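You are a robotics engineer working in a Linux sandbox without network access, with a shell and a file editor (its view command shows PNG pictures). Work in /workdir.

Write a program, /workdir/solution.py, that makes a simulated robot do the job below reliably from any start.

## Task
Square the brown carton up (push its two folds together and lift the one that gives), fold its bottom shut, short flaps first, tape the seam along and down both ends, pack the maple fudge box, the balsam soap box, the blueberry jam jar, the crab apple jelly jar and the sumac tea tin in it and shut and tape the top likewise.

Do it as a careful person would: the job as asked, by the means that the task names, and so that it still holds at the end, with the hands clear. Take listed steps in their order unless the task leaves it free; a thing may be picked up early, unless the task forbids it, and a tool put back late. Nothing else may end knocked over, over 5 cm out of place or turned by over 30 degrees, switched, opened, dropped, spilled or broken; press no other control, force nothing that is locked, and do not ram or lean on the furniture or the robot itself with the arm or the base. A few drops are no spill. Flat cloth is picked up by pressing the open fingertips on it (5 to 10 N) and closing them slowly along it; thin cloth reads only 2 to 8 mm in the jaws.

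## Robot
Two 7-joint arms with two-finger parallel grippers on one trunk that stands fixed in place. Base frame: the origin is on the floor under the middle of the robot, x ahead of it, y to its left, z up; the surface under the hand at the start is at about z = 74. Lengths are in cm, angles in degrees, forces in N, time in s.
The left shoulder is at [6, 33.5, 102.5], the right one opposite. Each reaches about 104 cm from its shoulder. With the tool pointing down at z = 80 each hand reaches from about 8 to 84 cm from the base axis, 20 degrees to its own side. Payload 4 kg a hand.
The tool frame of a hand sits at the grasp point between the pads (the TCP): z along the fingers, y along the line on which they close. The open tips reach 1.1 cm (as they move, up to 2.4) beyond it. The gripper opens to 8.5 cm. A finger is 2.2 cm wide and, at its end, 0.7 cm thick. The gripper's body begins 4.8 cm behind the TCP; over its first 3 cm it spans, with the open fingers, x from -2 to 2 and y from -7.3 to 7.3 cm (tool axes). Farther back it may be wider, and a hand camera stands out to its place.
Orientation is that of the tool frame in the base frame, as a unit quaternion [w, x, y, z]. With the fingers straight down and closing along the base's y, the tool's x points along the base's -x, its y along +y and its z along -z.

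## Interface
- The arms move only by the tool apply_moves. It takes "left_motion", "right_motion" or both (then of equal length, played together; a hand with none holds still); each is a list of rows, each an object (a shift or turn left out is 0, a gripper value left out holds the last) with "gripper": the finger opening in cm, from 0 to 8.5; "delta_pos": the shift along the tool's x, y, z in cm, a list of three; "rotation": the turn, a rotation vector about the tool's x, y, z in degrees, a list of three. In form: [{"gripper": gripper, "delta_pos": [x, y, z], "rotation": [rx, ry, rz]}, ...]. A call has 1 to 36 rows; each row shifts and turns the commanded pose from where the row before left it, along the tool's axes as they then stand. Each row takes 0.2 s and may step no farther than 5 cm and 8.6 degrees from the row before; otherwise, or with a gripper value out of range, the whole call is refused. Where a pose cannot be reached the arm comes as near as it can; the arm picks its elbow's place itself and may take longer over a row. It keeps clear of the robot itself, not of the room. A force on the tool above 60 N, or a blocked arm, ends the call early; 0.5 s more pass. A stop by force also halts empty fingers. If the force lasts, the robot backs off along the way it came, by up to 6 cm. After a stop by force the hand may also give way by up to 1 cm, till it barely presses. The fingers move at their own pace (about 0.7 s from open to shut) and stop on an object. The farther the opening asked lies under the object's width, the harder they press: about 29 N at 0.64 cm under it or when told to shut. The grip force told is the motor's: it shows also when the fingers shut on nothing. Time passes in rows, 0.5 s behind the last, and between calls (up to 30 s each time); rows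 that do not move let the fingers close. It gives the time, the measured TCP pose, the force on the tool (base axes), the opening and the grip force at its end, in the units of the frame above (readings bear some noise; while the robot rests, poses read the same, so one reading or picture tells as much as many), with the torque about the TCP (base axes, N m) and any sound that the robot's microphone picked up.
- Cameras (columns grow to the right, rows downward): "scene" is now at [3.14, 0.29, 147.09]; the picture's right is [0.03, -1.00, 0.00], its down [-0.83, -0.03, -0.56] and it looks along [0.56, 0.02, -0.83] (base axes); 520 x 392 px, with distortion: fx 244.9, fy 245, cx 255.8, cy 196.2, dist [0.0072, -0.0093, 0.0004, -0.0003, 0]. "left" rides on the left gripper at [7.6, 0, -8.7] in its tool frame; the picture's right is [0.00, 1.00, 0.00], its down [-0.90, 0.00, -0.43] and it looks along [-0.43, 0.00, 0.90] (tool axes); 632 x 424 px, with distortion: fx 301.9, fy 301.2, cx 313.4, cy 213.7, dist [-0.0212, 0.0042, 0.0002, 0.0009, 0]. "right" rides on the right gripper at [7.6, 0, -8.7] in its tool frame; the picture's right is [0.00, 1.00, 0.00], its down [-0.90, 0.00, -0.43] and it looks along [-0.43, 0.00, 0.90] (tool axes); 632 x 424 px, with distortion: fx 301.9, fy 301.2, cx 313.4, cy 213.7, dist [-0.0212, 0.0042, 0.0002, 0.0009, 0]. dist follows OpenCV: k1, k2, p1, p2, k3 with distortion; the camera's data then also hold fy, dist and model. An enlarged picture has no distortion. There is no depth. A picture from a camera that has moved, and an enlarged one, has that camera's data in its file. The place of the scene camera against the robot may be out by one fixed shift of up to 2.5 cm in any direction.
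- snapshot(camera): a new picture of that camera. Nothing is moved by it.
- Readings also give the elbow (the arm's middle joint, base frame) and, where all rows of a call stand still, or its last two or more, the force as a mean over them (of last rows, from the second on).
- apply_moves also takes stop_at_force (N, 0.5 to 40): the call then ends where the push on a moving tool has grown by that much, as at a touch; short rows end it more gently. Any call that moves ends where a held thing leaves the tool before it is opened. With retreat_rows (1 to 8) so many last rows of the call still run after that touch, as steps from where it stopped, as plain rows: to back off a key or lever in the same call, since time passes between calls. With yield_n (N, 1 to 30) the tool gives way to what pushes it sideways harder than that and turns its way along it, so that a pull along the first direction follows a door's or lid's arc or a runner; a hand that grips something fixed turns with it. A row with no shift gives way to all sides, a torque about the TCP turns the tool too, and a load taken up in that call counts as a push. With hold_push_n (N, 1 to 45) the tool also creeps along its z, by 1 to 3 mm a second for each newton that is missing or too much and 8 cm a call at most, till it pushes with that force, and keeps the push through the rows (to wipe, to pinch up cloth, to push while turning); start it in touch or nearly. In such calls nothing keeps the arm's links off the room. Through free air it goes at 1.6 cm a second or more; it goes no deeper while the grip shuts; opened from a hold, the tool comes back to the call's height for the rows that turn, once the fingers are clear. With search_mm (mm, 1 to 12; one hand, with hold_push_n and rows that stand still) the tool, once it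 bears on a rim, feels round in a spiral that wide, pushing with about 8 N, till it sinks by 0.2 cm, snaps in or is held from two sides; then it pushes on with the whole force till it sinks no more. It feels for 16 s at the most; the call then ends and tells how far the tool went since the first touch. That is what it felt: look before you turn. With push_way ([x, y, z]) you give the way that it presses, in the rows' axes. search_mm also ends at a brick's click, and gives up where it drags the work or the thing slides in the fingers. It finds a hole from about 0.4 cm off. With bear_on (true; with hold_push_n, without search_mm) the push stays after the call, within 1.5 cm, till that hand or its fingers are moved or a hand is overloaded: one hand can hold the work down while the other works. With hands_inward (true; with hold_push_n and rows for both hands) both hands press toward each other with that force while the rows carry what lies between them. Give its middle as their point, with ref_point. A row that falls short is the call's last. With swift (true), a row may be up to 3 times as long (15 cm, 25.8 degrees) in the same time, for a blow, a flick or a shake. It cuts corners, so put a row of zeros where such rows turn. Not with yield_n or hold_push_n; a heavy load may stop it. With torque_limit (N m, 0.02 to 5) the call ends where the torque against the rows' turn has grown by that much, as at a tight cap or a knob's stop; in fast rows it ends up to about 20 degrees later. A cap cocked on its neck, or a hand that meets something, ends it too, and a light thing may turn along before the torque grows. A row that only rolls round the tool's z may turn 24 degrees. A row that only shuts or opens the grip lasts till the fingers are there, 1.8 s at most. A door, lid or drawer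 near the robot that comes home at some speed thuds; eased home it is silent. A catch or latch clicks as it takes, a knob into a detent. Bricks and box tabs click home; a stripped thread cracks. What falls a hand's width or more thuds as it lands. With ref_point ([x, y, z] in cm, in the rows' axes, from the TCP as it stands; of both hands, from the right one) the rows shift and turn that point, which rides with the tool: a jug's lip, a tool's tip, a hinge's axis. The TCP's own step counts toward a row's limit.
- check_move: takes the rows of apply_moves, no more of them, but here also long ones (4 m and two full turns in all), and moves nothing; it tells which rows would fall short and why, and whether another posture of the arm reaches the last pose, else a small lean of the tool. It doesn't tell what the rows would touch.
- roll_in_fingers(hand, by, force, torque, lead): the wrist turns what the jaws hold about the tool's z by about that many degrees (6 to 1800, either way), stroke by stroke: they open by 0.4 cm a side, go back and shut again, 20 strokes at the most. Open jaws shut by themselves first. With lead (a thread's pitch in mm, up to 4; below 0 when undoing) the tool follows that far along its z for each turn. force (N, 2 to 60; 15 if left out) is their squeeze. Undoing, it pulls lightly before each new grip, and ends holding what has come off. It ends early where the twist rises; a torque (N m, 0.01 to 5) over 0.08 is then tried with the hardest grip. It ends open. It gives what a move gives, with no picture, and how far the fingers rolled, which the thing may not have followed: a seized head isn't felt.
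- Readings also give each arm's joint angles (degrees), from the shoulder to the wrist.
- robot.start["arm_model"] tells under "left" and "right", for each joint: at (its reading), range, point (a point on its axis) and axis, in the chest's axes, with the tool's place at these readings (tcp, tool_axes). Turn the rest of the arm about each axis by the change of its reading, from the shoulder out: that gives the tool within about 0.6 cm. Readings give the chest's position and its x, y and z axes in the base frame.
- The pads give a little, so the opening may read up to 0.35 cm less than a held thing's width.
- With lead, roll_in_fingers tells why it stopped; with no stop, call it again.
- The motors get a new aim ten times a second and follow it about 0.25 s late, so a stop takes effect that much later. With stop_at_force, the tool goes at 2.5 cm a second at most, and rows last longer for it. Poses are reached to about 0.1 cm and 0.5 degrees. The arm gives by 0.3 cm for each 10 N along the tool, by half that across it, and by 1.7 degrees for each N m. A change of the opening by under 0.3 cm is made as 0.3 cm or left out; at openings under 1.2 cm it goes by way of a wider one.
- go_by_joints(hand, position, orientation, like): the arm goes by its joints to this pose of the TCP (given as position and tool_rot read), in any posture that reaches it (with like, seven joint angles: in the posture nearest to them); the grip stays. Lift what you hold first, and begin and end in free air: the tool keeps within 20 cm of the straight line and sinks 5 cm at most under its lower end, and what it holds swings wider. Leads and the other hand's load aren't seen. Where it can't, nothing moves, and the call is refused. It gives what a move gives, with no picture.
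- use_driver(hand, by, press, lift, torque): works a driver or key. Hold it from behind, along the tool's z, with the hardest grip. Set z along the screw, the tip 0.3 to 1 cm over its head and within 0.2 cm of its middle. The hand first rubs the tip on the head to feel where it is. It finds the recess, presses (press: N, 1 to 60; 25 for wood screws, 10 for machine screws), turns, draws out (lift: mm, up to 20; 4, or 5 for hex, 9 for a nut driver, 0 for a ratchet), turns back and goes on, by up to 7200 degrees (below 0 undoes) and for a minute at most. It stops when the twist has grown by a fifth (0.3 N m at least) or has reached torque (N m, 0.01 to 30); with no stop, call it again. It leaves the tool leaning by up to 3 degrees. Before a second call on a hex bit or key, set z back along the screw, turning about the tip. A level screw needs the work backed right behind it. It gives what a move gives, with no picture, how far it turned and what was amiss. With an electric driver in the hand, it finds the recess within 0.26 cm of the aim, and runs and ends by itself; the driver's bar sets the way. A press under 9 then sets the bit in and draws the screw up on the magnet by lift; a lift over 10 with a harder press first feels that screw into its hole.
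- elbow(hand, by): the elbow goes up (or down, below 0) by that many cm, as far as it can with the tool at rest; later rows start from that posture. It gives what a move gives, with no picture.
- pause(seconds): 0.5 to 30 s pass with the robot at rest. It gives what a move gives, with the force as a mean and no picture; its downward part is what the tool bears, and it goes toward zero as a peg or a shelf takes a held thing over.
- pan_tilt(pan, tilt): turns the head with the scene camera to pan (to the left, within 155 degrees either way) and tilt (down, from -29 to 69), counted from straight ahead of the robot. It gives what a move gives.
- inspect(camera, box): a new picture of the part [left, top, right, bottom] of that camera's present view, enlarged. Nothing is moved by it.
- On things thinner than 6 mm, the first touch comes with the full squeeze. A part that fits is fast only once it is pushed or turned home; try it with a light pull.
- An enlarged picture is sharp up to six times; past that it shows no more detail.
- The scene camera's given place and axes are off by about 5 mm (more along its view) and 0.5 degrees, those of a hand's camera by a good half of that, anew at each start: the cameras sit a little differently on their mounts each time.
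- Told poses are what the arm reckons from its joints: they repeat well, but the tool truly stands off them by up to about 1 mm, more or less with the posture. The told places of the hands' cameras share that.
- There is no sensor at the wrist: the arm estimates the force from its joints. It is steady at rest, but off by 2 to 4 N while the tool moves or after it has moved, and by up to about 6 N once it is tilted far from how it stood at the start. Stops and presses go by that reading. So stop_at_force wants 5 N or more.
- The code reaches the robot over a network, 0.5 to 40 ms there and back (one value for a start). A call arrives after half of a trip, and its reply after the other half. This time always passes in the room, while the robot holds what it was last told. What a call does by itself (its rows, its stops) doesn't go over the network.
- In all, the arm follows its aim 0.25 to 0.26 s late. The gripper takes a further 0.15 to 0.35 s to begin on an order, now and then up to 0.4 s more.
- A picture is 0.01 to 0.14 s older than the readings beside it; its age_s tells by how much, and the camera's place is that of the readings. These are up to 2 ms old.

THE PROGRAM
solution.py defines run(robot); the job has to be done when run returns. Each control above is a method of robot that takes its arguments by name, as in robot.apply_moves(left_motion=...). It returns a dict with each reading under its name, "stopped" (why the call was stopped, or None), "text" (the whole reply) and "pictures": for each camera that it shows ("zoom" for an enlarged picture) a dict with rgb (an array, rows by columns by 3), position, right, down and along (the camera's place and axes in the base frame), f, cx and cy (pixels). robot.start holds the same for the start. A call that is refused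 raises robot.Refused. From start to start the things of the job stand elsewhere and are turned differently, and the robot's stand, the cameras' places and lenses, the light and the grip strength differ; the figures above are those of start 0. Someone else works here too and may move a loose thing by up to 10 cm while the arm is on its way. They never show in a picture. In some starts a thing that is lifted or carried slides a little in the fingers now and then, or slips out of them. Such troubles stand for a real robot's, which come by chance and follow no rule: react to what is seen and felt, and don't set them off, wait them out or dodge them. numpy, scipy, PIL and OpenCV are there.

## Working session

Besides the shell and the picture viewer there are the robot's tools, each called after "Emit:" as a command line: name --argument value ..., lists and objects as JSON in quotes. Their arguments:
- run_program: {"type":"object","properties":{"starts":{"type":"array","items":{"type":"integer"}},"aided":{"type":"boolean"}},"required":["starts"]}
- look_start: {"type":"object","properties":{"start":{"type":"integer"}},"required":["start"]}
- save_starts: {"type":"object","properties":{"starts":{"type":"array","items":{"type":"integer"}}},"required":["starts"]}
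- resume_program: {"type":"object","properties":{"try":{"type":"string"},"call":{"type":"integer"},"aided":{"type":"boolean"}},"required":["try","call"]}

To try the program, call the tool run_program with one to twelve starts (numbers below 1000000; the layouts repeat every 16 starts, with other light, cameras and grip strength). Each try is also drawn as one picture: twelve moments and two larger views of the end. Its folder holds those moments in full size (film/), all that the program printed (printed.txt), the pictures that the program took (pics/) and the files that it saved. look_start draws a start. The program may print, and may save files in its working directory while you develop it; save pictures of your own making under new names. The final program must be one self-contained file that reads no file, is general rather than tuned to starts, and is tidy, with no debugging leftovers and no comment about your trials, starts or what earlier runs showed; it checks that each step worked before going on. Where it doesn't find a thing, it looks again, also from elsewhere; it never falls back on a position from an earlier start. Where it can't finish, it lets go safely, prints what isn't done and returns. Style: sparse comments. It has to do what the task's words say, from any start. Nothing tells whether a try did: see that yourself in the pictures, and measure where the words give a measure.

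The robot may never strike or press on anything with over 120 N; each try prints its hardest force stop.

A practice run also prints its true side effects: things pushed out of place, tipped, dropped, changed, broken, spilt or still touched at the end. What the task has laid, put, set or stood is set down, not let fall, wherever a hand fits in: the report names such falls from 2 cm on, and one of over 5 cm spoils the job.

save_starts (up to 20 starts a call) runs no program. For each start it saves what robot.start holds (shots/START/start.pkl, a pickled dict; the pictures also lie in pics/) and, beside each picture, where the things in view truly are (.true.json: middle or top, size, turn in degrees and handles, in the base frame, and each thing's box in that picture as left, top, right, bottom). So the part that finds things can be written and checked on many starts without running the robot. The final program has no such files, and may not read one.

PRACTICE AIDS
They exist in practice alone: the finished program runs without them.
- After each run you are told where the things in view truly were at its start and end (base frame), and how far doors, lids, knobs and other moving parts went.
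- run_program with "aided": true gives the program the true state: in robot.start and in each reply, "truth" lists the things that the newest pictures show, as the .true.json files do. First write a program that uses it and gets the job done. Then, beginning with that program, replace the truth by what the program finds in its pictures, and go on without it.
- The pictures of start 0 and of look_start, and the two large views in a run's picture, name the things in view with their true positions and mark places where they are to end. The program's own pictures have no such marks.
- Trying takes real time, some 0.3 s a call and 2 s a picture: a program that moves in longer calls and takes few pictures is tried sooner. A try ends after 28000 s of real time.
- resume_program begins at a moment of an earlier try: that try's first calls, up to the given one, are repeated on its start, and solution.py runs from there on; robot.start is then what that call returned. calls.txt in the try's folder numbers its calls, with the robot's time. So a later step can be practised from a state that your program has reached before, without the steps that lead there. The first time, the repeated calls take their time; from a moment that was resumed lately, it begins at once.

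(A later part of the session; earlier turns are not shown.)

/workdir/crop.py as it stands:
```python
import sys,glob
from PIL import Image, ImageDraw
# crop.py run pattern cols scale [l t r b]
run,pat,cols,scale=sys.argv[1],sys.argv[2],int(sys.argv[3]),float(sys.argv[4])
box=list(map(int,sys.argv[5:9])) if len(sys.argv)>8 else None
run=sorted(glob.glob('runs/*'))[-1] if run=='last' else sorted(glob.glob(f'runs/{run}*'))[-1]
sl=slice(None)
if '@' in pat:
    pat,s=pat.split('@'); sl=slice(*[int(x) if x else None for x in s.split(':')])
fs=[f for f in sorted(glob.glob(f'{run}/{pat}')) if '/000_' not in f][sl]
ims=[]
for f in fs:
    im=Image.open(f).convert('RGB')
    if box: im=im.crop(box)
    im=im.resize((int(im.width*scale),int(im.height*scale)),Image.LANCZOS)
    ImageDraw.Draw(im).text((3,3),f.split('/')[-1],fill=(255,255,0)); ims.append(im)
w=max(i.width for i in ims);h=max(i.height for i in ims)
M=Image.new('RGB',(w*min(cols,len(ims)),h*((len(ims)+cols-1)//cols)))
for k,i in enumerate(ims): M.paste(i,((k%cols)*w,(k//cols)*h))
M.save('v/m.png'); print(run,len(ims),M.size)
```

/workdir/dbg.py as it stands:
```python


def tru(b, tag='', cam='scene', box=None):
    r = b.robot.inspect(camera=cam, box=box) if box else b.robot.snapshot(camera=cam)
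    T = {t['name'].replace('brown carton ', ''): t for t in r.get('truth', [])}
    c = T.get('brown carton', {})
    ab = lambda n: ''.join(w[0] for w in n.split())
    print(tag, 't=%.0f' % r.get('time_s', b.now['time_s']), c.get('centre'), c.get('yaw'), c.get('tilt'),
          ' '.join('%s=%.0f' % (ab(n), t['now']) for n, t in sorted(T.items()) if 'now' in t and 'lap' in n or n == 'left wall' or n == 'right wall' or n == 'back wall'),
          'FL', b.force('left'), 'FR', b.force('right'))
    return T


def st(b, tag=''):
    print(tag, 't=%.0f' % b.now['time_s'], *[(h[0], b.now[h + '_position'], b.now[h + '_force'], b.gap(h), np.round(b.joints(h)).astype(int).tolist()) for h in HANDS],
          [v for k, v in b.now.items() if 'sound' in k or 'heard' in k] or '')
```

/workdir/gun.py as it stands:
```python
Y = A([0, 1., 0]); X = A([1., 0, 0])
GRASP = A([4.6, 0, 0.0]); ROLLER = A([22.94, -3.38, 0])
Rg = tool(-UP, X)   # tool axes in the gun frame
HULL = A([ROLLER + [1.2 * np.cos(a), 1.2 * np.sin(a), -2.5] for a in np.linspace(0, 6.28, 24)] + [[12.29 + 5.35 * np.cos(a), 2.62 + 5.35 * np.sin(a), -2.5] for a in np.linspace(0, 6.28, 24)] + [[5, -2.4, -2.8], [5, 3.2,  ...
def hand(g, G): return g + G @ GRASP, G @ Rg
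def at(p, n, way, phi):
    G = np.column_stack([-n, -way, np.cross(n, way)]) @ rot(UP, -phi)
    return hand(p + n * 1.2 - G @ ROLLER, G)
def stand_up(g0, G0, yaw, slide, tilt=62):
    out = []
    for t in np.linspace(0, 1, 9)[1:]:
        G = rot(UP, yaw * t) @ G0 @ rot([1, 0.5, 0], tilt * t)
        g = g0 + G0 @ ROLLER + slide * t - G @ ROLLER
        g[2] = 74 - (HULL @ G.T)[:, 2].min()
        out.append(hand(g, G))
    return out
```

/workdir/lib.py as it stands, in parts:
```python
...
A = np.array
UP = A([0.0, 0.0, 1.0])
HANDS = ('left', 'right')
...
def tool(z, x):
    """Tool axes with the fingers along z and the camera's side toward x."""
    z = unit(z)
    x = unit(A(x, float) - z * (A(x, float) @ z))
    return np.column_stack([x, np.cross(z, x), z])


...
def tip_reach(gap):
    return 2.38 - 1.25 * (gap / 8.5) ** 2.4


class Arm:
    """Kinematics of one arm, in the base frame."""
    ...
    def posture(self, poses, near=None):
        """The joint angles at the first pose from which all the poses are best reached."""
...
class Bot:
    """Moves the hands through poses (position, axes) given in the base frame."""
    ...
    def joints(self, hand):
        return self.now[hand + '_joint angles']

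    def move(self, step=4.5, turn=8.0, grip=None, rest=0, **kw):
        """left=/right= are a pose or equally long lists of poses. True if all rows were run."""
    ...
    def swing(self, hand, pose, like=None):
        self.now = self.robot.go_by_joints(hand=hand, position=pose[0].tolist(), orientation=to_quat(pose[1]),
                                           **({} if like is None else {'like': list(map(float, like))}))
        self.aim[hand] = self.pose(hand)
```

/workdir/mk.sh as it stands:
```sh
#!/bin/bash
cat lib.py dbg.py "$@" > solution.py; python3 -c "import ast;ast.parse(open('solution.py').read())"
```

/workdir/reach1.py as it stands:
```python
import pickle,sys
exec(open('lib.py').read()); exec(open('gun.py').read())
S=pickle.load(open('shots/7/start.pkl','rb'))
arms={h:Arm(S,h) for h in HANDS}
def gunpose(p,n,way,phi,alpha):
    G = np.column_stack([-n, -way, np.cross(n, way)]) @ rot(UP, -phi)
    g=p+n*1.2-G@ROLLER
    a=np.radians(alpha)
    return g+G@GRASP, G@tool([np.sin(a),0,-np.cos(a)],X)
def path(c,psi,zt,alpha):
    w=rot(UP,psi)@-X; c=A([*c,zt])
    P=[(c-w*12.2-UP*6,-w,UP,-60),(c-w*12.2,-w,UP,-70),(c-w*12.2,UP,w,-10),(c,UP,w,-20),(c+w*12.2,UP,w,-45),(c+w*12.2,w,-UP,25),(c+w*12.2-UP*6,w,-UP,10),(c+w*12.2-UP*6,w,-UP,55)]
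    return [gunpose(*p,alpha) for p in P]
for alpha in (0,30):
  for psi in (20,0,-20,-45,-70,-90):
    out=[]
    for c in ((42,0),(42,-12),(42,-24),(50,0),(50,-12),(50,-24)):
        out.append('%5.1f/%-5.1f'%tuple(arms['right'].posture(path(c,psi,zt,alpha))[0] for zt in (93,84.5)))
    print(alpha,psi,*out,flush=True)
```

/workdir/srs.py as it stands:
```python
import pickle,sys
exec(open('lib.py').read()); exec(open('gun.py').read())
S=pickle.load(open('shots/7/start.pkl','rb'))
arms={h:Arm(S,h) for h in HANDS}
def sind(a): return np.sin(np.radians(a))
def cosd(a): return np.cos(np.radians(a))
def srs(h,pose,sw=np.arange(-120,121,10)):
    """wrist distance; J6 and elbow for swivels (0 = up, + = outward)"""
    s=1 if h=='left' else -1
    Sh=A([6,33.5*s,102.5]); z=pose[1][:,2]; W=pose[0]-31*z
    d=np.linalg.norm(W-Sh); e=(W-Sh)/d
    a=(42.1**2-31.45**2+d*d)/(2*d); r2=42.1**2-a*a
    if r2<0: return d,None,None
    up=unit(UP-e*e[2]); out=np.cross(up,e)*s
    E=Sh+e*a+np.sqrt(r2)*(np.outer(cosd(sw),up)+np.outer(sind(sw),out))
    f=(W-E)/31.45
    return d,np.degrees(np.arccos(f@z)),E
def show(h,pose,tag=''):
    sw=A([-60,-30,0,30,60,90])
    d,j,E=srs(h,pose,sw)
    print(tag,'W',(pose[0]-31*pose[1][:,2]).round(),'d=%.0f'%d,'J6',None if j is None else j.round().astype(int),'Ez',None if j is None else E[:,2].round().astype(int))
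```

View /workdir/runs/019_start7/film.png

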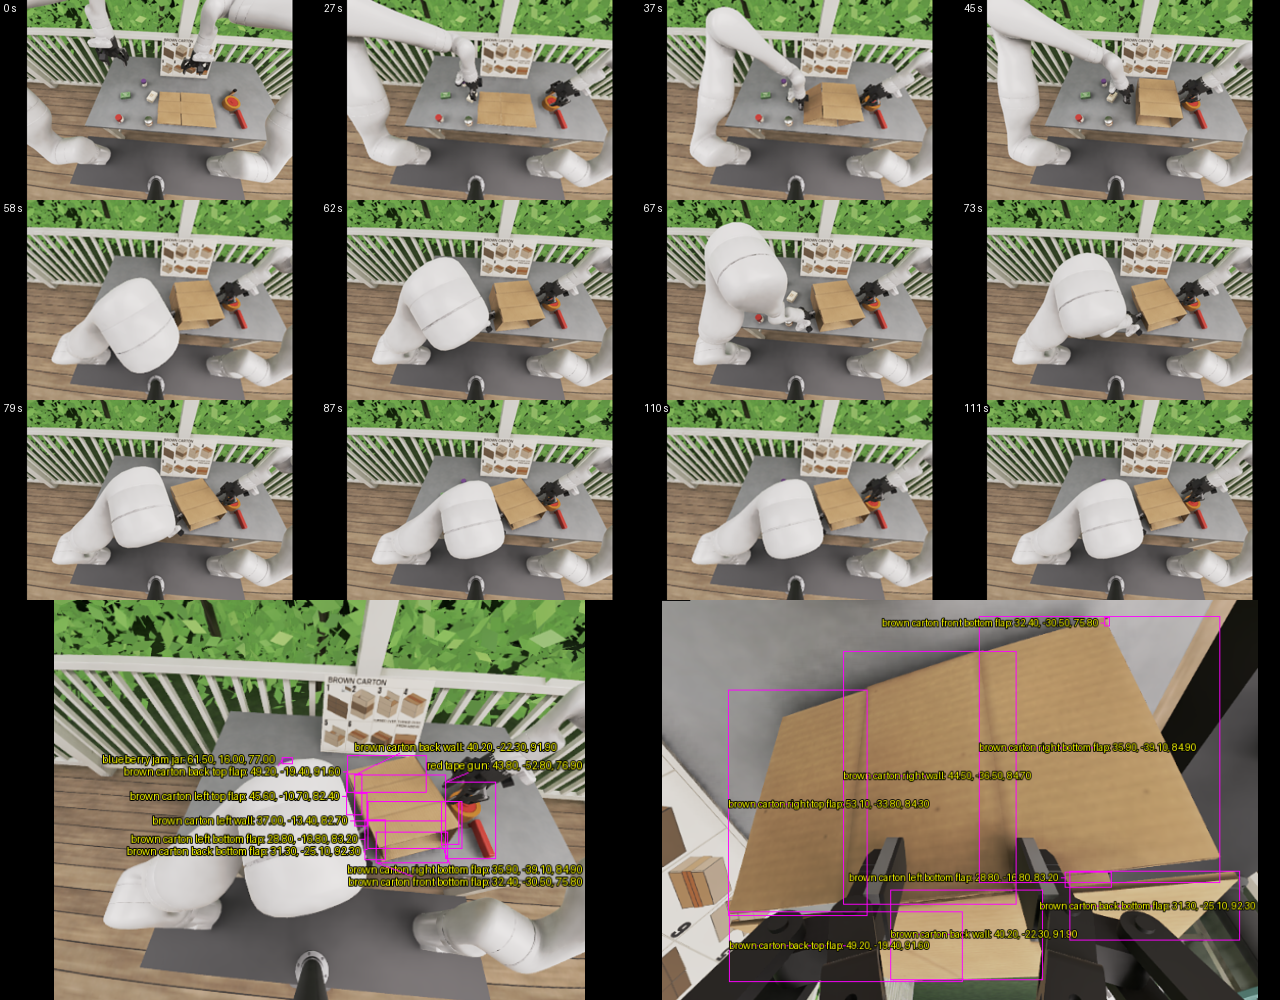

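```bash
cd /workdir && python3 crop.py 017 'pics/*zoom.png' 2 1.0
```

```text
runs/017_start1 3 (1264, 842)
```

View /workdir/v/m.png

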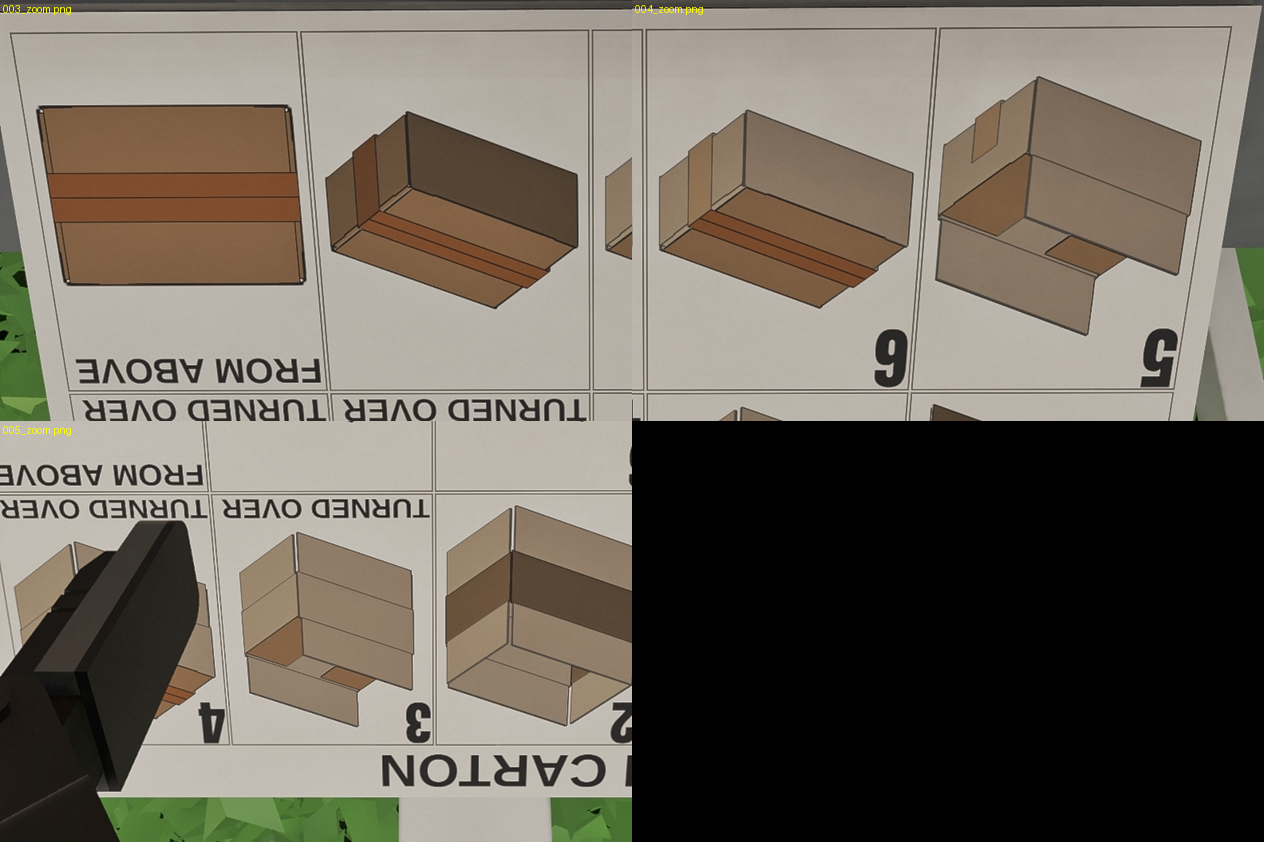

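```bash
cd /workdir && cat > e.py <<'EOF'
X, Y = A([1., 0, 0]), A([0, 1., 0])
def sind(a): return np.sin(np.radians(a))
def cosd(a): return np.cos(np.radians(a))

def run(robot):
    b = Bot(robot)
    arms = {h: Arm(robot.start, h) for h in HANDS}
    c = A([42.1, -23.1, 74])
    def top(v, out, h, gap):
        R = tool(-UP * cosd(20) - out * sind(20), out)
        return c + Y * v + UP * (17.67 + h) - R[:, 2] * tip_reach(gap) - R[:, 0] * 1.1 * np.sign(-R[2, 0]), R
    p, R = b.aim['left']
    b.move(left=[(p + UP * 10, R), top(11, Y, 2, 5), top(11, Y, 0.3, 5)])
    b.move(left=b.aim['left'], rest=5, hold_push_n=10, bear_on=True)
    tru(b, 'left on top')
    p, R = b.aim['right']
    b.move(right=[(p - R[:, 2] * 3, R), top(0, -Y, 2, 7), top(0, -Y, .3, 7)], grip={'right': 7})
    b.move(right=b.aim['right'], rest=6, hold_push_n=16, bear_on=True)
    tru(b, 'right on top')
    b.move(left=[top(11, Y, 3, 5), top(18, Y, 3, 5)], grip={'left': 0})
    tru(b, 'left off')
    hinge = c - X * 4.7 + Y * 12 + UP * 5.2
    def pose(a, r=6.3):
        d = -X * cosd(a) - Y * sind(a); n = Y * cosd(a) - X * sind(a)
        w = np.interp(a, [0, 120], [25, 60]); pitch = np.interp(a, [0, 30, 90], [50, 45, 26])
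        h = X * sind(w) - Y * cosd(w)
        R = tool(h * cosd(pitch) - UP * sind(pitch), np.cross(h, UP))
        return hinge + d * r + n * (0.33 + 1.1 * abs(R[:, 0] @ n) + 0.7 * abs(R[:, 1] @ n)) - R[:, 2] * 2.38, R
    path = [pose(a) for a in range(-10, 131, 20)]
    path.insert(0, (path[0][0] + UP * 8 + Y * 2, path[0][1]))
    cost, q = arms['left'].posture(path, b.joints('left'))
    print(cost, q, b.joints('left'))
    b.swing('left', path[0], q)
    tru(b, 'swung')
    b.move(left=path[1])
    for top in (30, 60, 90, 110, 130):
        b.move(left=[pose(a) for a in range(0, top + 1, 10)], step=2, rest=3)
        tru(b, top)
        b.move(left=[pose(a) for a in range(top, -11, -10)], step=2)
        tru(b, 'released')
    p, R = b.aim['right']
    b.move(right=(p + UP * 3 - Y * 2, R), step=0.5, rest=5)
    tru(b, 'free')
    robot.pause(seconds=20)
    tru(b, 'later')
EOF
./mk.sh e.py
```

```text
(no output)
```

Emit:
resume_program --try "runs/018_start7" --call 21 --aided true

```text
start 7: the program ran to its end; ended at 121 s after 35 calls; force stops 3, the hardest at 104 N; side effects: none; picture: runs/020_start7/film.png
truly, at the start (base frame, cm): brown carton middle [42.0, -9.5, 74.2], turned -90.0 degrees; maple fudge box middle [49.1, 7.8, 75.7], turned -24.0 degrees; brown carton inside top [37.5, -9.5, 82.8], turned -90.0 degrees; balsam soap box middle [48.7, 28.8, 75.4], turned -76.0 degrees; blueberry jam jar middle [61.5, 16.0, 77.0], turned -51.0 degrees; crab apple jelly jar middle [28.8, 28.1, 77.0], turned 13.0 degrees; sumac tea tin middle [28.4, 7.9, 77.1], turned -94.0 degrees; brown carton back top flap middle [51.4, -26.5, 75.2], turned to 0.0 degrees (shut 90.0, open 0.0); brown carton front top flap middle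 [51.4, -9.5, 74.2], turned to 0.0 degrees (shut 90.0, open 0.0); brown carton left top flap middle [51.0, -6.0, 74.9], turned to 0.0 degrees (shut 90.0, open 0.0); brown carton back wall middle [42.0, -26.5, 75.2], turned to 178.0 degrees (shut 90.0, open 0.0); brown carton left wall middle [42.0, -6.0, 74.9], turned to 2.0 degrees (shut 90.0, open 0.0); brown carton back bottom flap middle [32.6, -26.5, 75.2], turned to 0.0 degrees (shut 90.0, open 0.0); brown carton front bottom flap middle [32.6, -9.5, 74.2], turned to 0.0 degrees (shut 90.0, open 0.0); brown carton left bottom flap middle [33.0, -6.0, 74.9], turned to 0.0 degrees (shut 90.0, open 0.0); carton leaflet middle [82.9, -18.0, 87.3], turned -90.0 degrees
truly, at the end (base frame, cm): brown carton middle [48.6, -23.3, 74.2], turned -111.0 degrees; maple fudge box middle [49.1, 7.8, 75.7], turned -24.0 degrees; brown carton inside top [44.5, -21.8, 82.9], turned -111.0 degrees; balsam soap box middle [48.7, 28.8, 75.4], turned -76.0 degrees; blueberry jam jar middle [61.5, 16.0, 77.0], turned -51.0 degrees; crab apple jelly jar middle [28.8, 28.1, 77.0], turned 13.0 degrees; sumac tea tin middle [28.4, 7.9, 77.1], turned -94.0 degrees; brown carton left bottom flap middle [42.4, -14.8, 80.5], turned to -16.8 degrees (shut 90.0, open 0.0); brown carton front bottom flap middle [39.8, -20.0, 74.3], turned to 0.9 degrees (shut 90.0, open 0.0); brown carton back bottom flap middle [35.0, -33.2, 83.9], turned to 5.6 degrees (shut 90.0, open 0.0); brown carton back wall middle [43.7, -36.4, 84.2], turned to 145.5 degrees (shut 90.0, open 0.0); brown carton left wall middle [50.4, -18.6, 79.4], turned to 34.5 degrees (shut 90.0, open 0.0); brown carton back top flap middle [52.5, -39.7, 84.1], turned to 0.2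 degrees (shut 90.0, open 0.0); brown carton left top flap middle [58.8, -21.7, 79.3], turned to 0.0 degrees (shut 90.0, open 0.0); brown carton right bottom flap middle [33.5, -38.2, 78.9], turned to -3.0 degrees (shut 90.0, open 0.0); brown carton front top flap middle [57.4, -26.6, 74.2], turned to 0.4 degrees (shut 90.0, open 0.0)
truly, parts that move: brown carton back top flap turns from 90 (shut) to 0 (open) degrees: 0 at the start, 0 to 0.2 on the way, 0.2 at the end; brown carton front top flap turns from 90 (shut) to 0 (open) degrees: 0 at the start, 0 to 0.4 on the way, 0.4 at the end; brown carton left top flap turns from 90 (shut) to 0 (open) degrees: 0 at the start, 0 to 0 on the way, 0 at the end; brown carton back wall turns from 90 (shut) to 0 (open) degrees: 178 at the start, 84 to 178 on the way, 145.5 at the end; brown carton left wall turns from 90 (shut) to 0 (open) degrees: 2 at the start, 2 to 96 on the way, 34.5 at the end; brown carton back bottom flap turns from 90 (shut) to 0 (open) degrees: 0 at the start, 0 to 7.5 on the way, 5.6 at the end; brown carton front bottom flap turns from 90 (shut) to 0 (open) degrees: 0 at the start, 0 to 1.2 on the way, 0.9 at the end; brown carton left bottom flap turns from 90 (shut) to 0 (open) degrees: 0 at the start, -43.8 to 0 on the way, -16.8 at the end
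[ 13.99831648  28.90123544 -48.18890774 137.22383738 -34.09605031
 -21.60602139 140.91704508] [10.4, 32.6, -43.2, 92.3, 10.7, 48.1, -142.3]
swung t=69 [42.1, -23.1, 74.3] -90.0 1 bbf=8 btf=0 bw=85 fbf=1 lbf=-44 ltf=0 lw=95 rbf=-0 rtf=-0 rw=95 FL [ 4.  -4.8 16.5] FR [-0.4 13.  20.2]
!! stopped in row 2 (left hand): the force on the tool passed its limit at 76 N (the readings are from after the stop); the commanded pose is now the measured one []
!! stopped in row 3 (left hand): the force on the tool passed its limit at 104 N (the readings are from after the stop); the commanded pose is now the measured one []
30 t=71 [41.6, -22.4, 74.2] -100.0 0 bbf=8 btf=0 bw=90 fbf=1 lbf=-20 ltf=0 lw=90 rbf=-0 rtf=-0 rw=90 FL [-1.1 -0.2  0.9] FR [2.  0.5 0. ]
!! stopped in row 4 (left hand): the force on the tool passed its limit at 72 N (the readings are from after the stop); the commanded pose is now the measured one []
released t=72 [43.7, -21.4, 74.2] -97.0 0 bbf=6 btf=0 bw=130 fbf=1 lbf=-17 ltf=0 lw=50 rbf=-2 rtf=-0 rw=50 FL [ 1.2 -0.4  1.4] FR [ 2.1 -0.1  0.2]
60 t=75 [44.1, -21.5, 74.2] -99.0 0 bbf=6 btf=0 bw=142 fbf=1 lbf=-17 ltf=0 lw=38 rbf=-3 rtf=-0 rw=38 FL [-0.6  1.  -0.2] FR [2.  0.3 0. ]
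released t=77 [44.1, -21.5, 74.2] -99.0 0 bbf=6 btf=0 bw=142 fbf=1 lbf=-17 ltf=0 lw=38 rbf=-3 rtf=-0 rw=38 FL [1.2 0.7 0.5] FR [ 2.   0.4 -0.2]
90 t=80 [45.8, -22.4, 74.2] -103.0 0 bbf=6 btf=0 bw=144 fbf=1 lbf=-17 ltf=0 lw=36 rbf=-3 rtf=-0 rw=36 FL [-1.6 -0.4  1.3] FR [ 1.9  0.5 -0.2]
released t=83 [45.8, -22.4, 74.2] -103.0 0 bbf=6 btf=0 bw=144 fbf=1 lbf=-17 ltf=0 lw=36 rbf=-3 rtf=-0 rw=36 FL [1.1 0.5 0.6] FR [1.9 0.1 0.2]
110 t=87 [47.2, -23.0, 74.2] -107.0 0 bbf=6 btf=0 bw=145 fbf=1 lbf=-17 ltf=0 lw=35 rbf=-3 rtf=-0 rw=35 FL [-0.9 -0.5  0.5] FR [1.9 0.4 0.1]
released t=90 [47.2, -23.0, 74.2] -107.0 0 bbf=6 btf=0 bw=145 fbf=1 lbf=-17 ltf=0 lw=35 rbf=-3 rtf=-0 rw=35 FL [-0.8  1.2  0.7] FR [ 2.2  0.3 -0.5]
130 t=94 [48.6, -23.3, 74.2] -111.0 0 bbf=6 btf=0 bw=146 fbf=1 lbf=-17 ltf=0 lw=34 rbf=-3 rtf=-0 rw=34 FL [-1.2  0.2  2.2] FR [ 2.3  0.4 -0.1]
released t=98 [48.6, -23.3, 74.2] -111.0 0 bbf=6 btf=0 bw=146 fbf=1 lbf=-17 ltf=0 lw=34 rbf=-3 rtf=-0 rw=34 FL [0.3 1.8 0.8] FR [ 2.4  0.2 -0.5]
free t=101 [48.6, -23.3, 74.2] -111.0 0 bbf=6 btf=0 bw=146 fbf=1 lbf=-17 ltf=0 lw=34 rbf=-3 rtf=-0 rw=34 FL [-0.1  1.6  0.2] FR [ 0.8  1.2 -0.7]
later t=101 [48.6, -23.3, 74.2] -111.0 0 bbf=6 btf=0 bw=146 fbf=1 lbf=-17 ltf=0 lw=34 rbf=-3 rtf=-0 rw=34 FL [-0.1  1.6  0.2] FR [ 0.8  1.2 -0.7]
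```

```bash
cd /workdir && head -8 runs/020_start7/printed.txt; sed -n 20,42p runs/020_start7/calls.txt; ls runs/020_start7/film runs/020_start7/pics; python3 crop.py 020 'pics/*scene.png@0:6' 3 2.2 190 110 400 290
```

```text
left on top t=48 [42.1, -23.0, 74.2] -90.0 0 bbf=0 btf=0 bw=88 lbf=0 ltf=0 lw=92 rbf=-0 rtf=-0 rw=92 FL [0.4 3.2 9.9] FR [-0.7 -2.  14.7]
right on top t=52 [42.1, -23.0, 74.2] -90.0 0 bbf=0 btf=0 bw=89 fbf=0 lbf=0 ltf=0 lw=91 rbf=-0 rtf=-0 rw=91 FL [0.9 2.7 9.7] FR [-0.9 -1.5 16.3]
left off t=54 [42.1, -23.0, 74.2] -90.0 0 bbf=0 btf=0 bw=89 fbf=0 lbf=0 ltf=0 lw=91 rbf=-0 rtf=-0 rw=91 FL [ 1.4  0.1 -1. ] FR [-0.6 -1.5 16.6]
2.5212281777436254 [ 13.99831648  28.90123544 -48.18890774 137.22383738 -34.09605031
 -21.60602139 140.91704508] [10.4, 32.6, -43.2, 92.3, 10.7, 48.1, -142.3]
swung t=69 [42.1, -23.1, 74.3] -90.0 1 bbf=8 btf=0 bw=85 fbf=1 lbf=-44 ltf=0 lw=95 rbf=-0 rtf=-0 rw=95 FL [ 4.  -4.8 16.5] FR [-0.4 13.  20.2]
!! stopped in row 2 (left hand): the force on the tool passed its limit at 76 N (the readings are from after the stop); the commanded pose is now the measured one []
!! stopped in row 3 (left hand): the force on the tool passed its limit at 104 N (the readings are from after the stop); the commanded pose is now the measured one []
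20 44.8 s apply_moves
21 44.8 s snapshot
22 46.6 s apply_moves
23 48.3 s apply_moves
24 48.3 s snapshot
25 50.0 s apply_moves
26 52.0 s apply_moves
27 52.0 s snapshot
28 53.6 s apply_moves
29 53.6 s snapshot
30 68.7 s go_by_joints
31 68.7 s snapshot
32 69.5 s apply_moves
33 70.6 s apply_moves
34 70.6 s snapshot
35 71.9 s apply_moves
36 72.0 s snapshot
37 75.1 s apply_moves
38 75.1 s snapshot
39 77.2 s apply_moves
40 77.2 s snapshot
41 80.4 s apply_moves
42 80.4 s snapshot
runs/020_start7/film:
00_45s.png
01_48s.png
02_54s.png
03_69s.png
04_71s.png
05_75s.png
06_80s.png
07_87s.png
08_94s.png
09_97s.png
10_121s.png
11_121s.png

runs/020_start7/pics:
028_scene.json
028_scene.png
031_scene.json
031_scene.png
034_scene.json
034_scene.png
036_scene.json
036_scene.png
039_scene.json
039_scene.png
042_scene.json
042_scene.png
044_scene.json
044_scene.png
046_scene.json
046_scene.png
048_scene.json
048_scene.png
050_scene.json
050_scene.png
052_scene.json
052_scene.png
054_scene.json
054_scene.png
056_scene.json
056_scene.png
058_scene.json
058_scene.png
060_scene.json
060_scene.png
062_scene.json
062_scene.png
065_scene.json
065_scene.png
runs/020_start7 6 (1386, 792)
```

View /workdir/v/m.png

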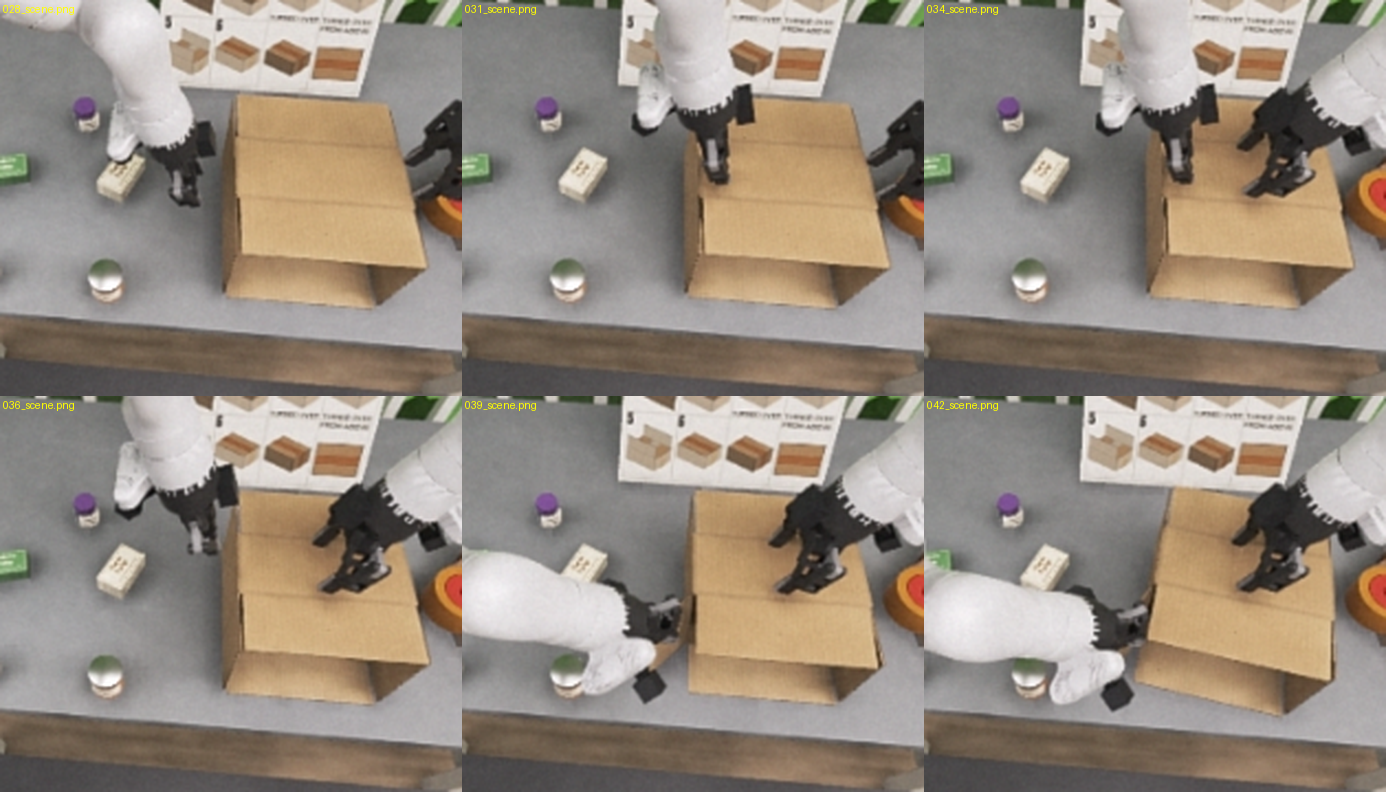

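```bash
cd /workdir
cat > e.py <<'EOF'
X, Y = A([1., 0, 0]), A([0, 1., 0])
def sind(a): return np.sin(np.radians(a))
def cosd(a): return np.cos(np.radians(a))

def run(robot):
    b = Bot(robot)
    arms = {h: Arm(robot.start, h) for h in HANDS}
    c = A([42.1, -23.1, 74])
    hinge = c - X * 4.7 + Y * 12 + UP * 5.2
    def pose(a, r=6.3):
        d = -X * cosd(a) - Y * sind(a); n = Y * cosd(a) - X * sind(a)
        w = np.interp(a, [0, 120], [25, 60]); pitch = np.interp(a, [0, 30, 90], [48, 45, 26])
        h = X * sind(w) - Y * cosd(w)
        R = tool(h * cosd(pitch) - UP * sind(pitch), np.cross(h, UP))
        return hinge + d * r + n * (0.33 + 1.1 * abs(R[:, 0] @ n) + 0.7 * abs(R[:, 1] @ n)) - R[:, 2] * 2.38, R
    path = [pose(a) for a in range(-10, 131, 20)]
    path.insert(0, (path[0][0] + UP * 4 + Y * 4, path[0][1]))
    path.insert(0, (path[0][0] + UP * 18 + X * 6, path[0][1]))
    cost, q = arms['left'].posture(path, b.joints('left'))
    print(cost, q, b.joints('left'))
    b.move(left=(A([42, 5, 103.]), b.aim['left'][1]))
    b.swing('left', path[0], q)
    tru(b, 'swung')
    b.move(left=path[1:3], step=2)
    for top in (30, 60, 90, 110, 130):
        b.move(left=[pose(a) for a in range(0, top + 1, 10)], step=2, rest=3)
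        tru(b, top)
        b.move(left=[pose(a) for a in range(top, -11, -10)], step=2)
        tru(b, 'released')
    p, R = b.aim['right']
    b.move(right=(p + UP * 3 - Y * 2, R), step=0.5, rest=5)
    tru(b, 'free')
    robot.pause(seconds=20)
    tru(b, 'later')
EOF
./mk.sh e.py
```

```text
(no output)
```

Emit:
resume_program --try "runs/020_start7" --call 29 --aided true

```text
start 7: the program ran to its end; ended at 123 s after 28 calls; force stops 0; side effects: none; picture: runs/021_start7/film.png
truly, at the start (base frame, cm): brown carton middle [42.0, -9.5, 74.2], turned -90.0 degrees; maple fudge box middle [49.1, 7.8, 75.7], turned -24.0 degrees; brown carton inside top [37.5, -9.5, 82.8], turned -90.0 degrees; balsam soap box middle [48.7, 28.8, 75.4], turned -76.0 degrees; blueberry jam jar middle [61.5, 16.0, 77.0], turned -51.0 degrees; crab apple jelly jar middle [28.8, 28.1, 77.0], turned 13.0 degrees; sumac tea tin middle [28.4, 7.9, 77.1], turned -94.0 degrees; brown carton back top flap middle [51.4, -26.5, 75.2], turned to 0.0 degrees (shut 90.0, open 0.0); brown carton front top flap middle [51.4, -9.5, 74.2], turned to 0.0 degrees (shut 90.0, open 0.0); brown carton left top flap middle [51.0, -6.0, 74.9], turned to 0.0 degrees (shut 90.0, open 0.0); brown carton back wall middle [42.0, -26.5, 75.2], turned to 178.0 degrees (shut 90.0, open 0.0); brown carton left wall middle [42.0, -6.0, 74.9], turned to 2.0 degrees (shut 90.0, open 0.0); brown carton back bottom flap middle [32.6, -26.5, 75.2], turned to 0.0 degrees (shut 90.0, open 0.0); brown carton front bottom flap middle [32.6, -9.5, 74.2], turned to 0.0 degrees (shut 90.0, open 0.0); brown carton left bottom flap middle [33.0, -6.0, 74.9], turned to 0.0 degrees (shut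 90.0, open 0.0); carton leaflet middle [82.9, -18.0, 87.3], turned -90.0 degrees
truly, at the end (base frame, cm): maple fudge box middle [49.1, 7.8, 75.7], turned -24.0 degrees; balsam soap box middle [48.7, 28.8, 75.4], turned -76.0 degrees; blueberry jam jar middle [61.5, 16.0, 77.0], turned -51.0 degrees; crab apple jelly jar middle [28.8, 28.1, 77.0], turned 13.0 degrees; sumac tea tin middle [28.4, 7.9, 77.1], turned -94.0 degrees; brown carton back wall middle [42.2, -23.8, 91.5], turned to 92.7 degrees (shut 90.0, open 0.0); brown carton left bottom flap middle [35.7, -15.2, 82.7], turned to 65.0 degrees (shut 90.0, open 0.0); brown carton back bottom flap middle [32.8, -23.8, 91.6], turned to 0.0 degrees (shut 90.0, open 0.0); brown carton back top flap middle [51.6, -23.8, 91.5], turned to 0.0 degrees (shut 90.0, open 0.0); brown carton left wall middle [42.2, -11.3, 82.9], turned to 87.3 degrees (shut 90.0, open 0.0); brown carton front bottom flap middle [32.8, -23.0, 74.2], turned to -0.5 degrees (shut 90.0, open 0.0); brown carton right bottom flap middle [33.2, -35.6, 82.9], turned to -0.0 degrees (shut 90.0, open 0.0); brown carton left top flap middle [51.2, -11.3, 82.9], turned to 0.0 degrees (shut 90.0, open 0.0); red tape gun middle [43.8, -52.8, 76.9], turned 5.0 degrees; carton leaflet middle [82.9, -18.0, 87.3], turned -90.0 degrees
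truly, parts that move: brown carton back top flap turns from 90 (shut) to 0 (open) degrees: 0 at the start, 0 to 0 on the way, 0 at the end; brown carton front top flap turns from 90 (shut) to 0 (open) degrees: 0 at the start, 0 to 0 on the way, 0 at the end; brown carton left top flap turns from 90 (shut) to 0 (open) degrees: 0 at the start, 0 to 0 on the way, 0 at the end; brown carton back wall turns from 90 (shut) to 0 (open) degrees: 178 at the start, 87.5 to 178 on the way, 92.7 at the end; brown carton left wall turns from 90 (shut) to 0 (open) degrees: 2 at the start, 2 to 92.5 on the way, 87.3 at the end; brown carton back bottom flap turns from 90 (shut) to 0 (open) degrees: 0 at the start, 0 to 0 on the way, 0 at the end; brown carton front bottom flap turns from 90 (shut) to 0 (open) degrees: 0 at the start, -0.5 to 0 on the way, -0.5 at the end; brown carton left bottom flap turns from 90 (shut) to 0 (open) degrees: 0 at the start, 0 to 124.9 on the way, 65 at the end
3.7985405355159574 [-14.87300257   9.27231474 -58.8163718  121.08930197 -28.35295607
  17.06021662 138.64942346] [10.4, 32.6, -43.2, 92.3, 10.7, 48.1, -142.3]
swung t=69 [42.1, -23.0, 74.2] -90.0 0 bbf=0 btf=0 bw=89 fbf=0 lbf=0 ltf=0 lw=91 rbf=-0 rtf=-0 rw=91 FL [-0.4  0.3  2. ] FR [-0.8 -1.7 16.2]
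30 t=74 None None None bbf=0 btf=0 bw=89 fbf=0 lbf=28 ltf=0 lw=91 rbf=-0 rtf=-0 rw=91 FL [0.8 4.4 1.8] FR [-0.8 -2.1 15.7]
released t=76 None None None bbf=0 btf=0 bw=89 fbf=0 lbf=11 ltf=0 lw=91 rbf=-0 rtf=-0 rw=91 FL [0.7 0.8 0.6] FR [-1.2 -0.6 16. ]
60 t=78 None None None bbf=0 btf=0 bw=89 fbf=0 lbf=55 ltf=0 lw=91 rbf=-0 rtf=-0 rw=91 FL [-2.4  5.9  1. ] FR [-0.7 -1.5 15.5]
released t=80 None None None bbf=0 btf=0 bw=89 fbf=0 lbf=26 ltf=0 lw=91 rbf=-0 rtf=-0 rw=91 FL [-0.4  0.2  0.2] FR [-0.4 -0.3 15.7]
90 t=84 None None None bbf=0 btf=0 bw=89 fbf=0 lbf=84 ltf=0 lw=91 rbf=-0 rtf=-0 rw=91 FL [-3.2  3.   0.7] FR [-0.2 -0.4 15.8]
released t=86 None None None bbf=0 btf=0 bw=89 fbf=0 lbf=43 ltf=0 lw=91 rbf=-0 rtf=-0 rw=91 FL [0.3 0.6 0.1] FR [-0.3 -0.3 15.8]
110 t=90 None None None bbf=0 btf=0 bw=89 fbf=0 lbf=104 ltf=0 lw=91 rbf=-0 rtf=-0 rw=91 FL [-5.   1.2  0.9] FR [ 0.3 -0.4 15.6]
released t=93 None None None bbf=0 btf=0 bw=89 fbf=0 lbf=54 ltf=0 lw=91 rbf=-0 rtf=-0 rw=91 FL [-0.4  1.  -0.2] FR [ 0.3 -0.3 15.2]
130 t=97 None None None bbf=0 btf=0 bw=88 fbf=0 lbf=125 ltf=0 lw=92 rbf=-0 rtf=-0 rw=92 FL [-3.4 -1.1  0.9] FR [ 0.3  0.2 17.5]
released t=101 None None None bbf=0 btf=0 bw=89 fbf=0 lbf=65 ltf=0 lw=91 rbf=-0 rtf=-0 rw=91 FL [1.1 0.5 0.7] FR [ 0.2  0.  17.9]
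!! stopped in row 5 (right hand): the held thing left the tool; the commanded pose is now the measured one []
free t=102 None None None bbf=0 btf=0 bw=93 fbf=-0 lbf=65 ltf=0 lw=87 rbf=-0 rtf=-0 rw=87 FL [1.1 0.  0.8] FR [ 1.6  1.9 -2.7]
later t=102 None None None bbf=0 btf=0 bw=93 fbf=-0 lbf=65 ltf=0 lw=87 rbf=-0 rtf=-0 rw=87 FL [1.1 0.  0.8] FR [ 1.6  1.9 -2.7]
```

```bash
cd /workdir
tail -6 runs/021_start7/calls.txt; cat > t.py <<'EOF'
exec(open('srs.py').read())
exec(open('reach1.py').read().split('for alpha')[0].split("for h in HANDS}")[1])
for alpha,psi,c,zt in ((0,0,(45,-20),93),(0,0,(45,-20),84.5),(0,-30,(45,-15),93),(0,-30,(45,-15),84.5),(30,-30,(45,-15),93),(30,-30,(45,-15),84.5),(30,-60,(47,-15),84.5),(30,-90,(47,-20),84.5),(-20,0,(45,-20),93)):
    print(alpha,psi,c,zt)
    for p in path(c,psi,zt,alpha): show('right',p)
EOF
python3 t.py
```

```text
52 100.6 s apply_moves
53 100.6 s snapshot
54 101.9 s apply_moves
55 102.0 s snapshot
56 122.5 s pause
57 122.5 s snapshot
0 0 (45, -20) 93
 W [ 70. -51. 101.] d=67 J6 [129 117 103  90  80  76] Ez [109 115 117 115 109 102]
 W [ 68. -51. 109.] d=65 J6 [134 120 104  89  77  72] Ez [115 121 124 121 115 106]
 W [ 57. -51. 113.] d=55 J6 [148 127 105  84  67  59] Ez [121 129 132 129 121 109]
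 W [ 42. -51. 113.] d=41 J6 [158 131 104  79  58  46] Ez [124 135 138 135 124 110]
 W [ 22. -51. 110.] d=25 J6 [128 116  98  77  56  41] Ez [125 136 140 136 125 110]
 W [ 16. -51. 104.] d=20 J6 [102  93  79  64  50  43] Ez [119 130 134 130 119 104]
 W [ 14. -51.  94.] d=21 J6 [88 71 55 43 42 52] Ez [104 114 118 114 104  90]
 W [ 24. -51. 104.] d=25 J6 [124 109  88  67  48  39] Ez [120 131 135 131 120 104]
0 0 (45, -20) 84.5
 W [ 70. -51.  93.] d=68 J6 [127 116 102  90  81  78] Ez [104 109 111 109 104  97]
 W [ 68. -51. 101.] d=64 J6 [134 119 103  87  76  72] Ez [110 117 119 117 110 101]
 W [ 57. -51. 104.] d=54 J6 [147 125 102  81  65  58] Ez [116 125 128 125 116 104]
 W [ 42. -51. 104.] d=40 J6 [152 126  99  74  54  45] Ez [119 129 133 129 119 104]
 W [ 22. -51. 101.] d=24 J6 [117 101  82  61  45  39] Ez [116 128 132 128 116 101]
 W [ 16. -51.  95.] d=22 J6 [96 80 62 47 41 47] Ez [107 118 122 118 107  93]
 W [ 14. -51.  85.] d=26 J6 [91 69 49 39 45 62] Ez [ 95 104 107 104  95  84]
 W [ 24. -51.  95.] d=26 J6 [119  98  76  56  41  41] Ez [110 121 125 121 110  95]
0 -30 (45, -15) 93
 W [ 52. -55. 101.] d=50 J6 [132 112  87  62  40  28] Ez [115 124 128 124 115 102]
 W [ 49. -53. 109.] d=48 J6 [134 112  87  61  37  25] Ez [120 130 134 130 120 107]
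 W [ 40. -48. 113.] d=39 J6 [141 114  86  58  29  10] Ez [125 136 139 136 125 110]
 W [ 27. -40. 113.] d=24 J6 [145 116  87  58  31  19] Ez [128 139 143 139 128 114]
 W [ 10. -30. 110.] d=9 J6 None Ez None
 W [  5. -28. 104.] d=6 J6 None Ez None
 W [  3. -26.  94.] d=12 J6 [ 94 108 123 137 143 138] Ez [78 82 84 82 78 73]
 W [ 11. -31. 104.] d=6 J6 None Ez None
0 -30 (45, -15) 84.5
 W [ 52. -55.  93.] d=51 J6 [132 112  88  63  41  30] Ez [109 118 121 118 109  96]
 W [ 49. -53. 101.] d=48 J6 [135 113  87  62  37  24] Ez [115 125 128 125 115 101]
 W [ 40. -48. 104.] d=37 J6 [143 116  88  59  30   8] Ez [119 130 134 130 119 104]
 W [ 27. -40. 104.] d=22 J6 [150 121  92  64  38  24] Ez [120 131 135 131 120 105]
 W [ 10. -30. 101.] d=5 J6 None Ez None
 W [  5. -28.  95.] d=9 J6 None Ez None
 W [  3. -26.  85.] d=19 J6 [ 71  97 125 153 173 148] Ez [81 85 87 85 81 75]
 W [ 11. -31.  95.] d=9 J6 None Ez None
30 -30 (45, -15) 93
 W [ 60. -55. 115.] d=60 J6 [122 103  83  68  60  63] Ez [120 128 131 128 120 110]
 W [ 56. -52. 124.] d=57 J6 [122 101  80  64  56  60] Ez [126 134 137 134 126 116]
 W [ 40. -43. 128.] d=44 J6 [114  87  60  36  27  43] Ez [132 141 144 141 132 121]
 W [ 24. -34. 127.] d=31 J6 [103  73  44  15  18  47] Ez [134 141 144 141 134 125]
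 W [  2. -21. 121.] d=22 J6 [  7  32  61  90 119 146] Ez [135 141 144 141 135 126]
 W [ -5. -17. 110.] d=22 J6 [ 20  49  78 107 135 158] Ez [127 138 142 138 127 113]
 W [ -8. -15.  96.] d=24 J6 [ 23  53  82 112 141 165] Ez [110 121 125 121 110  95]
 W [  6. -23. 117.] d=17 J6 [ 30  30  51  77 104 130] Ez [136 142 144 142 136 128]
30 -30 (45, -15) 84.5
 W [ 60. -55. 106.] d=59 J6 [120  99  79  62  54  59] Ez [116 124 127 124 116 105]
 W [ 56. -52. 115.] d=55 J6 [120  97  75  57  48  54] Ez [122 131 134 131 122 110]
 W [ 40. -43. 120.] d=39 J6 [113  84  56  29  16  37] Ez [129 139 142 139 129 115]
 W [ 24. -34. 119.] d=24 J6 [104  74  45  19  21  48] Ez [133 141 145 141 133 121]
 W [  2. -21. 112.] d=16 J6 [ 36  46  68  93 118 140] Ez [133 141 143 141 133 122]
 W [ -5. -17. 102.] d=20 J6 [ 24  49  78 106 134 157] Ez [117 128 132 128 117 102]
 W [ -8. -15.  88.] d=28 J6 [ 22  52  82 112 141 170] Ez [101 110 114 110 101  87]
 W [  6. -23. 108.] d=12 J6 [ 80  80  88 100 114 128] Ez [128 133 135 133 128 121]
30 -60 (47, -15) 84.5
 W [ 40. -57. 106.] d=42 J6 [118  91  63  36  16  30] Ez [120 130 134 130 120 105]
 W [ 38. -53. 115.] d=39 J6 [114  86  58  30  12  34] Ez [126 137 140 137 126 112]
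 W [ 29. -37. 120.] d=29 J6 [89 60 33 16 34 62] Ez [132 141 144 141 132 119]
 W [ 20. -21. 119.] d=24 J6 [ 45  26  32  56  84 113] Ez [133 141 145 141 133 121]
 W [  7.   1. 112.] d=36 J6 [ 12  38  67  97 126 153] Ez [125 136 140 136 125 110]
 W [  2.   9. 102.] d=42 J6 [ 30  53  80 107 134 157] Ez [117 127 131 127 117 102]
 W [ 1. 12. 88.] d=48 J6 [ 41  61  86 112 137 154] Ez [106 115 118 115 106  93]
 W [  9.  -2. 108.] d=32 J6 [  5  33  62  92 121 148] Ez [123 134 138 134 123 108]
30 -90 (47, -20) 84.5
 W [ 20. -53. 106.] d=25 J6 [122  92  64  37  20  35] Ez [122 133 138 133 122 107]
 W [ 20. -48. 115.] d=24 J6 [110  80  51  25  20  45] Ez [131 140 144 140 131 117]
 W [ 20. -30. 120.] d=23 J6 [ 46  23  27  52  80 110] Ez [134 142 144 142 134 124]
 W [ 20. -12. 119.] d=31 J6 [  6  25  55  85 115 145] Ez [131 140 144 140 131 117]
 W [ 20.  14. 112.] d=50 J6 [ 44  57  79 104 128 150] Ez [122 131 135 131 122 109]
 W [ 20.  23. 102.] d=58 J6 [ 60  72  90 111 132 146] Ez [113 121 124 121 113 102]
 W [20. 26. 88.] d=63 J6 [ 70  81  96 114 130 140] Ez [103 109 112 109 103  94]
 W [ 20.  10. 108.] d=46 J6 [ 31  46  70  97 123 147] Ez [120 130 134 130 120 106]
-20 0 (45, -20) 93
 W [ 65. -49.  92.] d=62 J6 [134 123 106  87  71  61] Ez [106 113 115 113 106  96]
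 W [ 64. -49.  99.] d=60 J6 [138 127 109  89  71  60] Ez [111 118 121 118 111 100]
 W [ 59. -49. 102.] d=55 J6 [156 140 118  96  76  63] Ez [114 123 126 123 114 102]
 W [ 46. -49. 103.] d=43 J6 [171 145 118  93  70  54] Ez [117 128 132 128 117 103]
 W [ 30. -49. 102.] d=28 J6 [134 122 104  83  64  50] Ez [118 129 134 129 118 102]
 W [ 26. -49.  99.] d=26 J6 [115 104  89  72  59  52] Ez [115 126 130 126 115  99]
 W [ 25. -49.  92.] d=27 J6 [104  87  70  57  52  57] Ez [105 116 120 116 105  91]
 W [ 30. -49.  95.] d=29 J6 [132 118  98  78  60  50] Ez [111 122 126 122 111  96]
```

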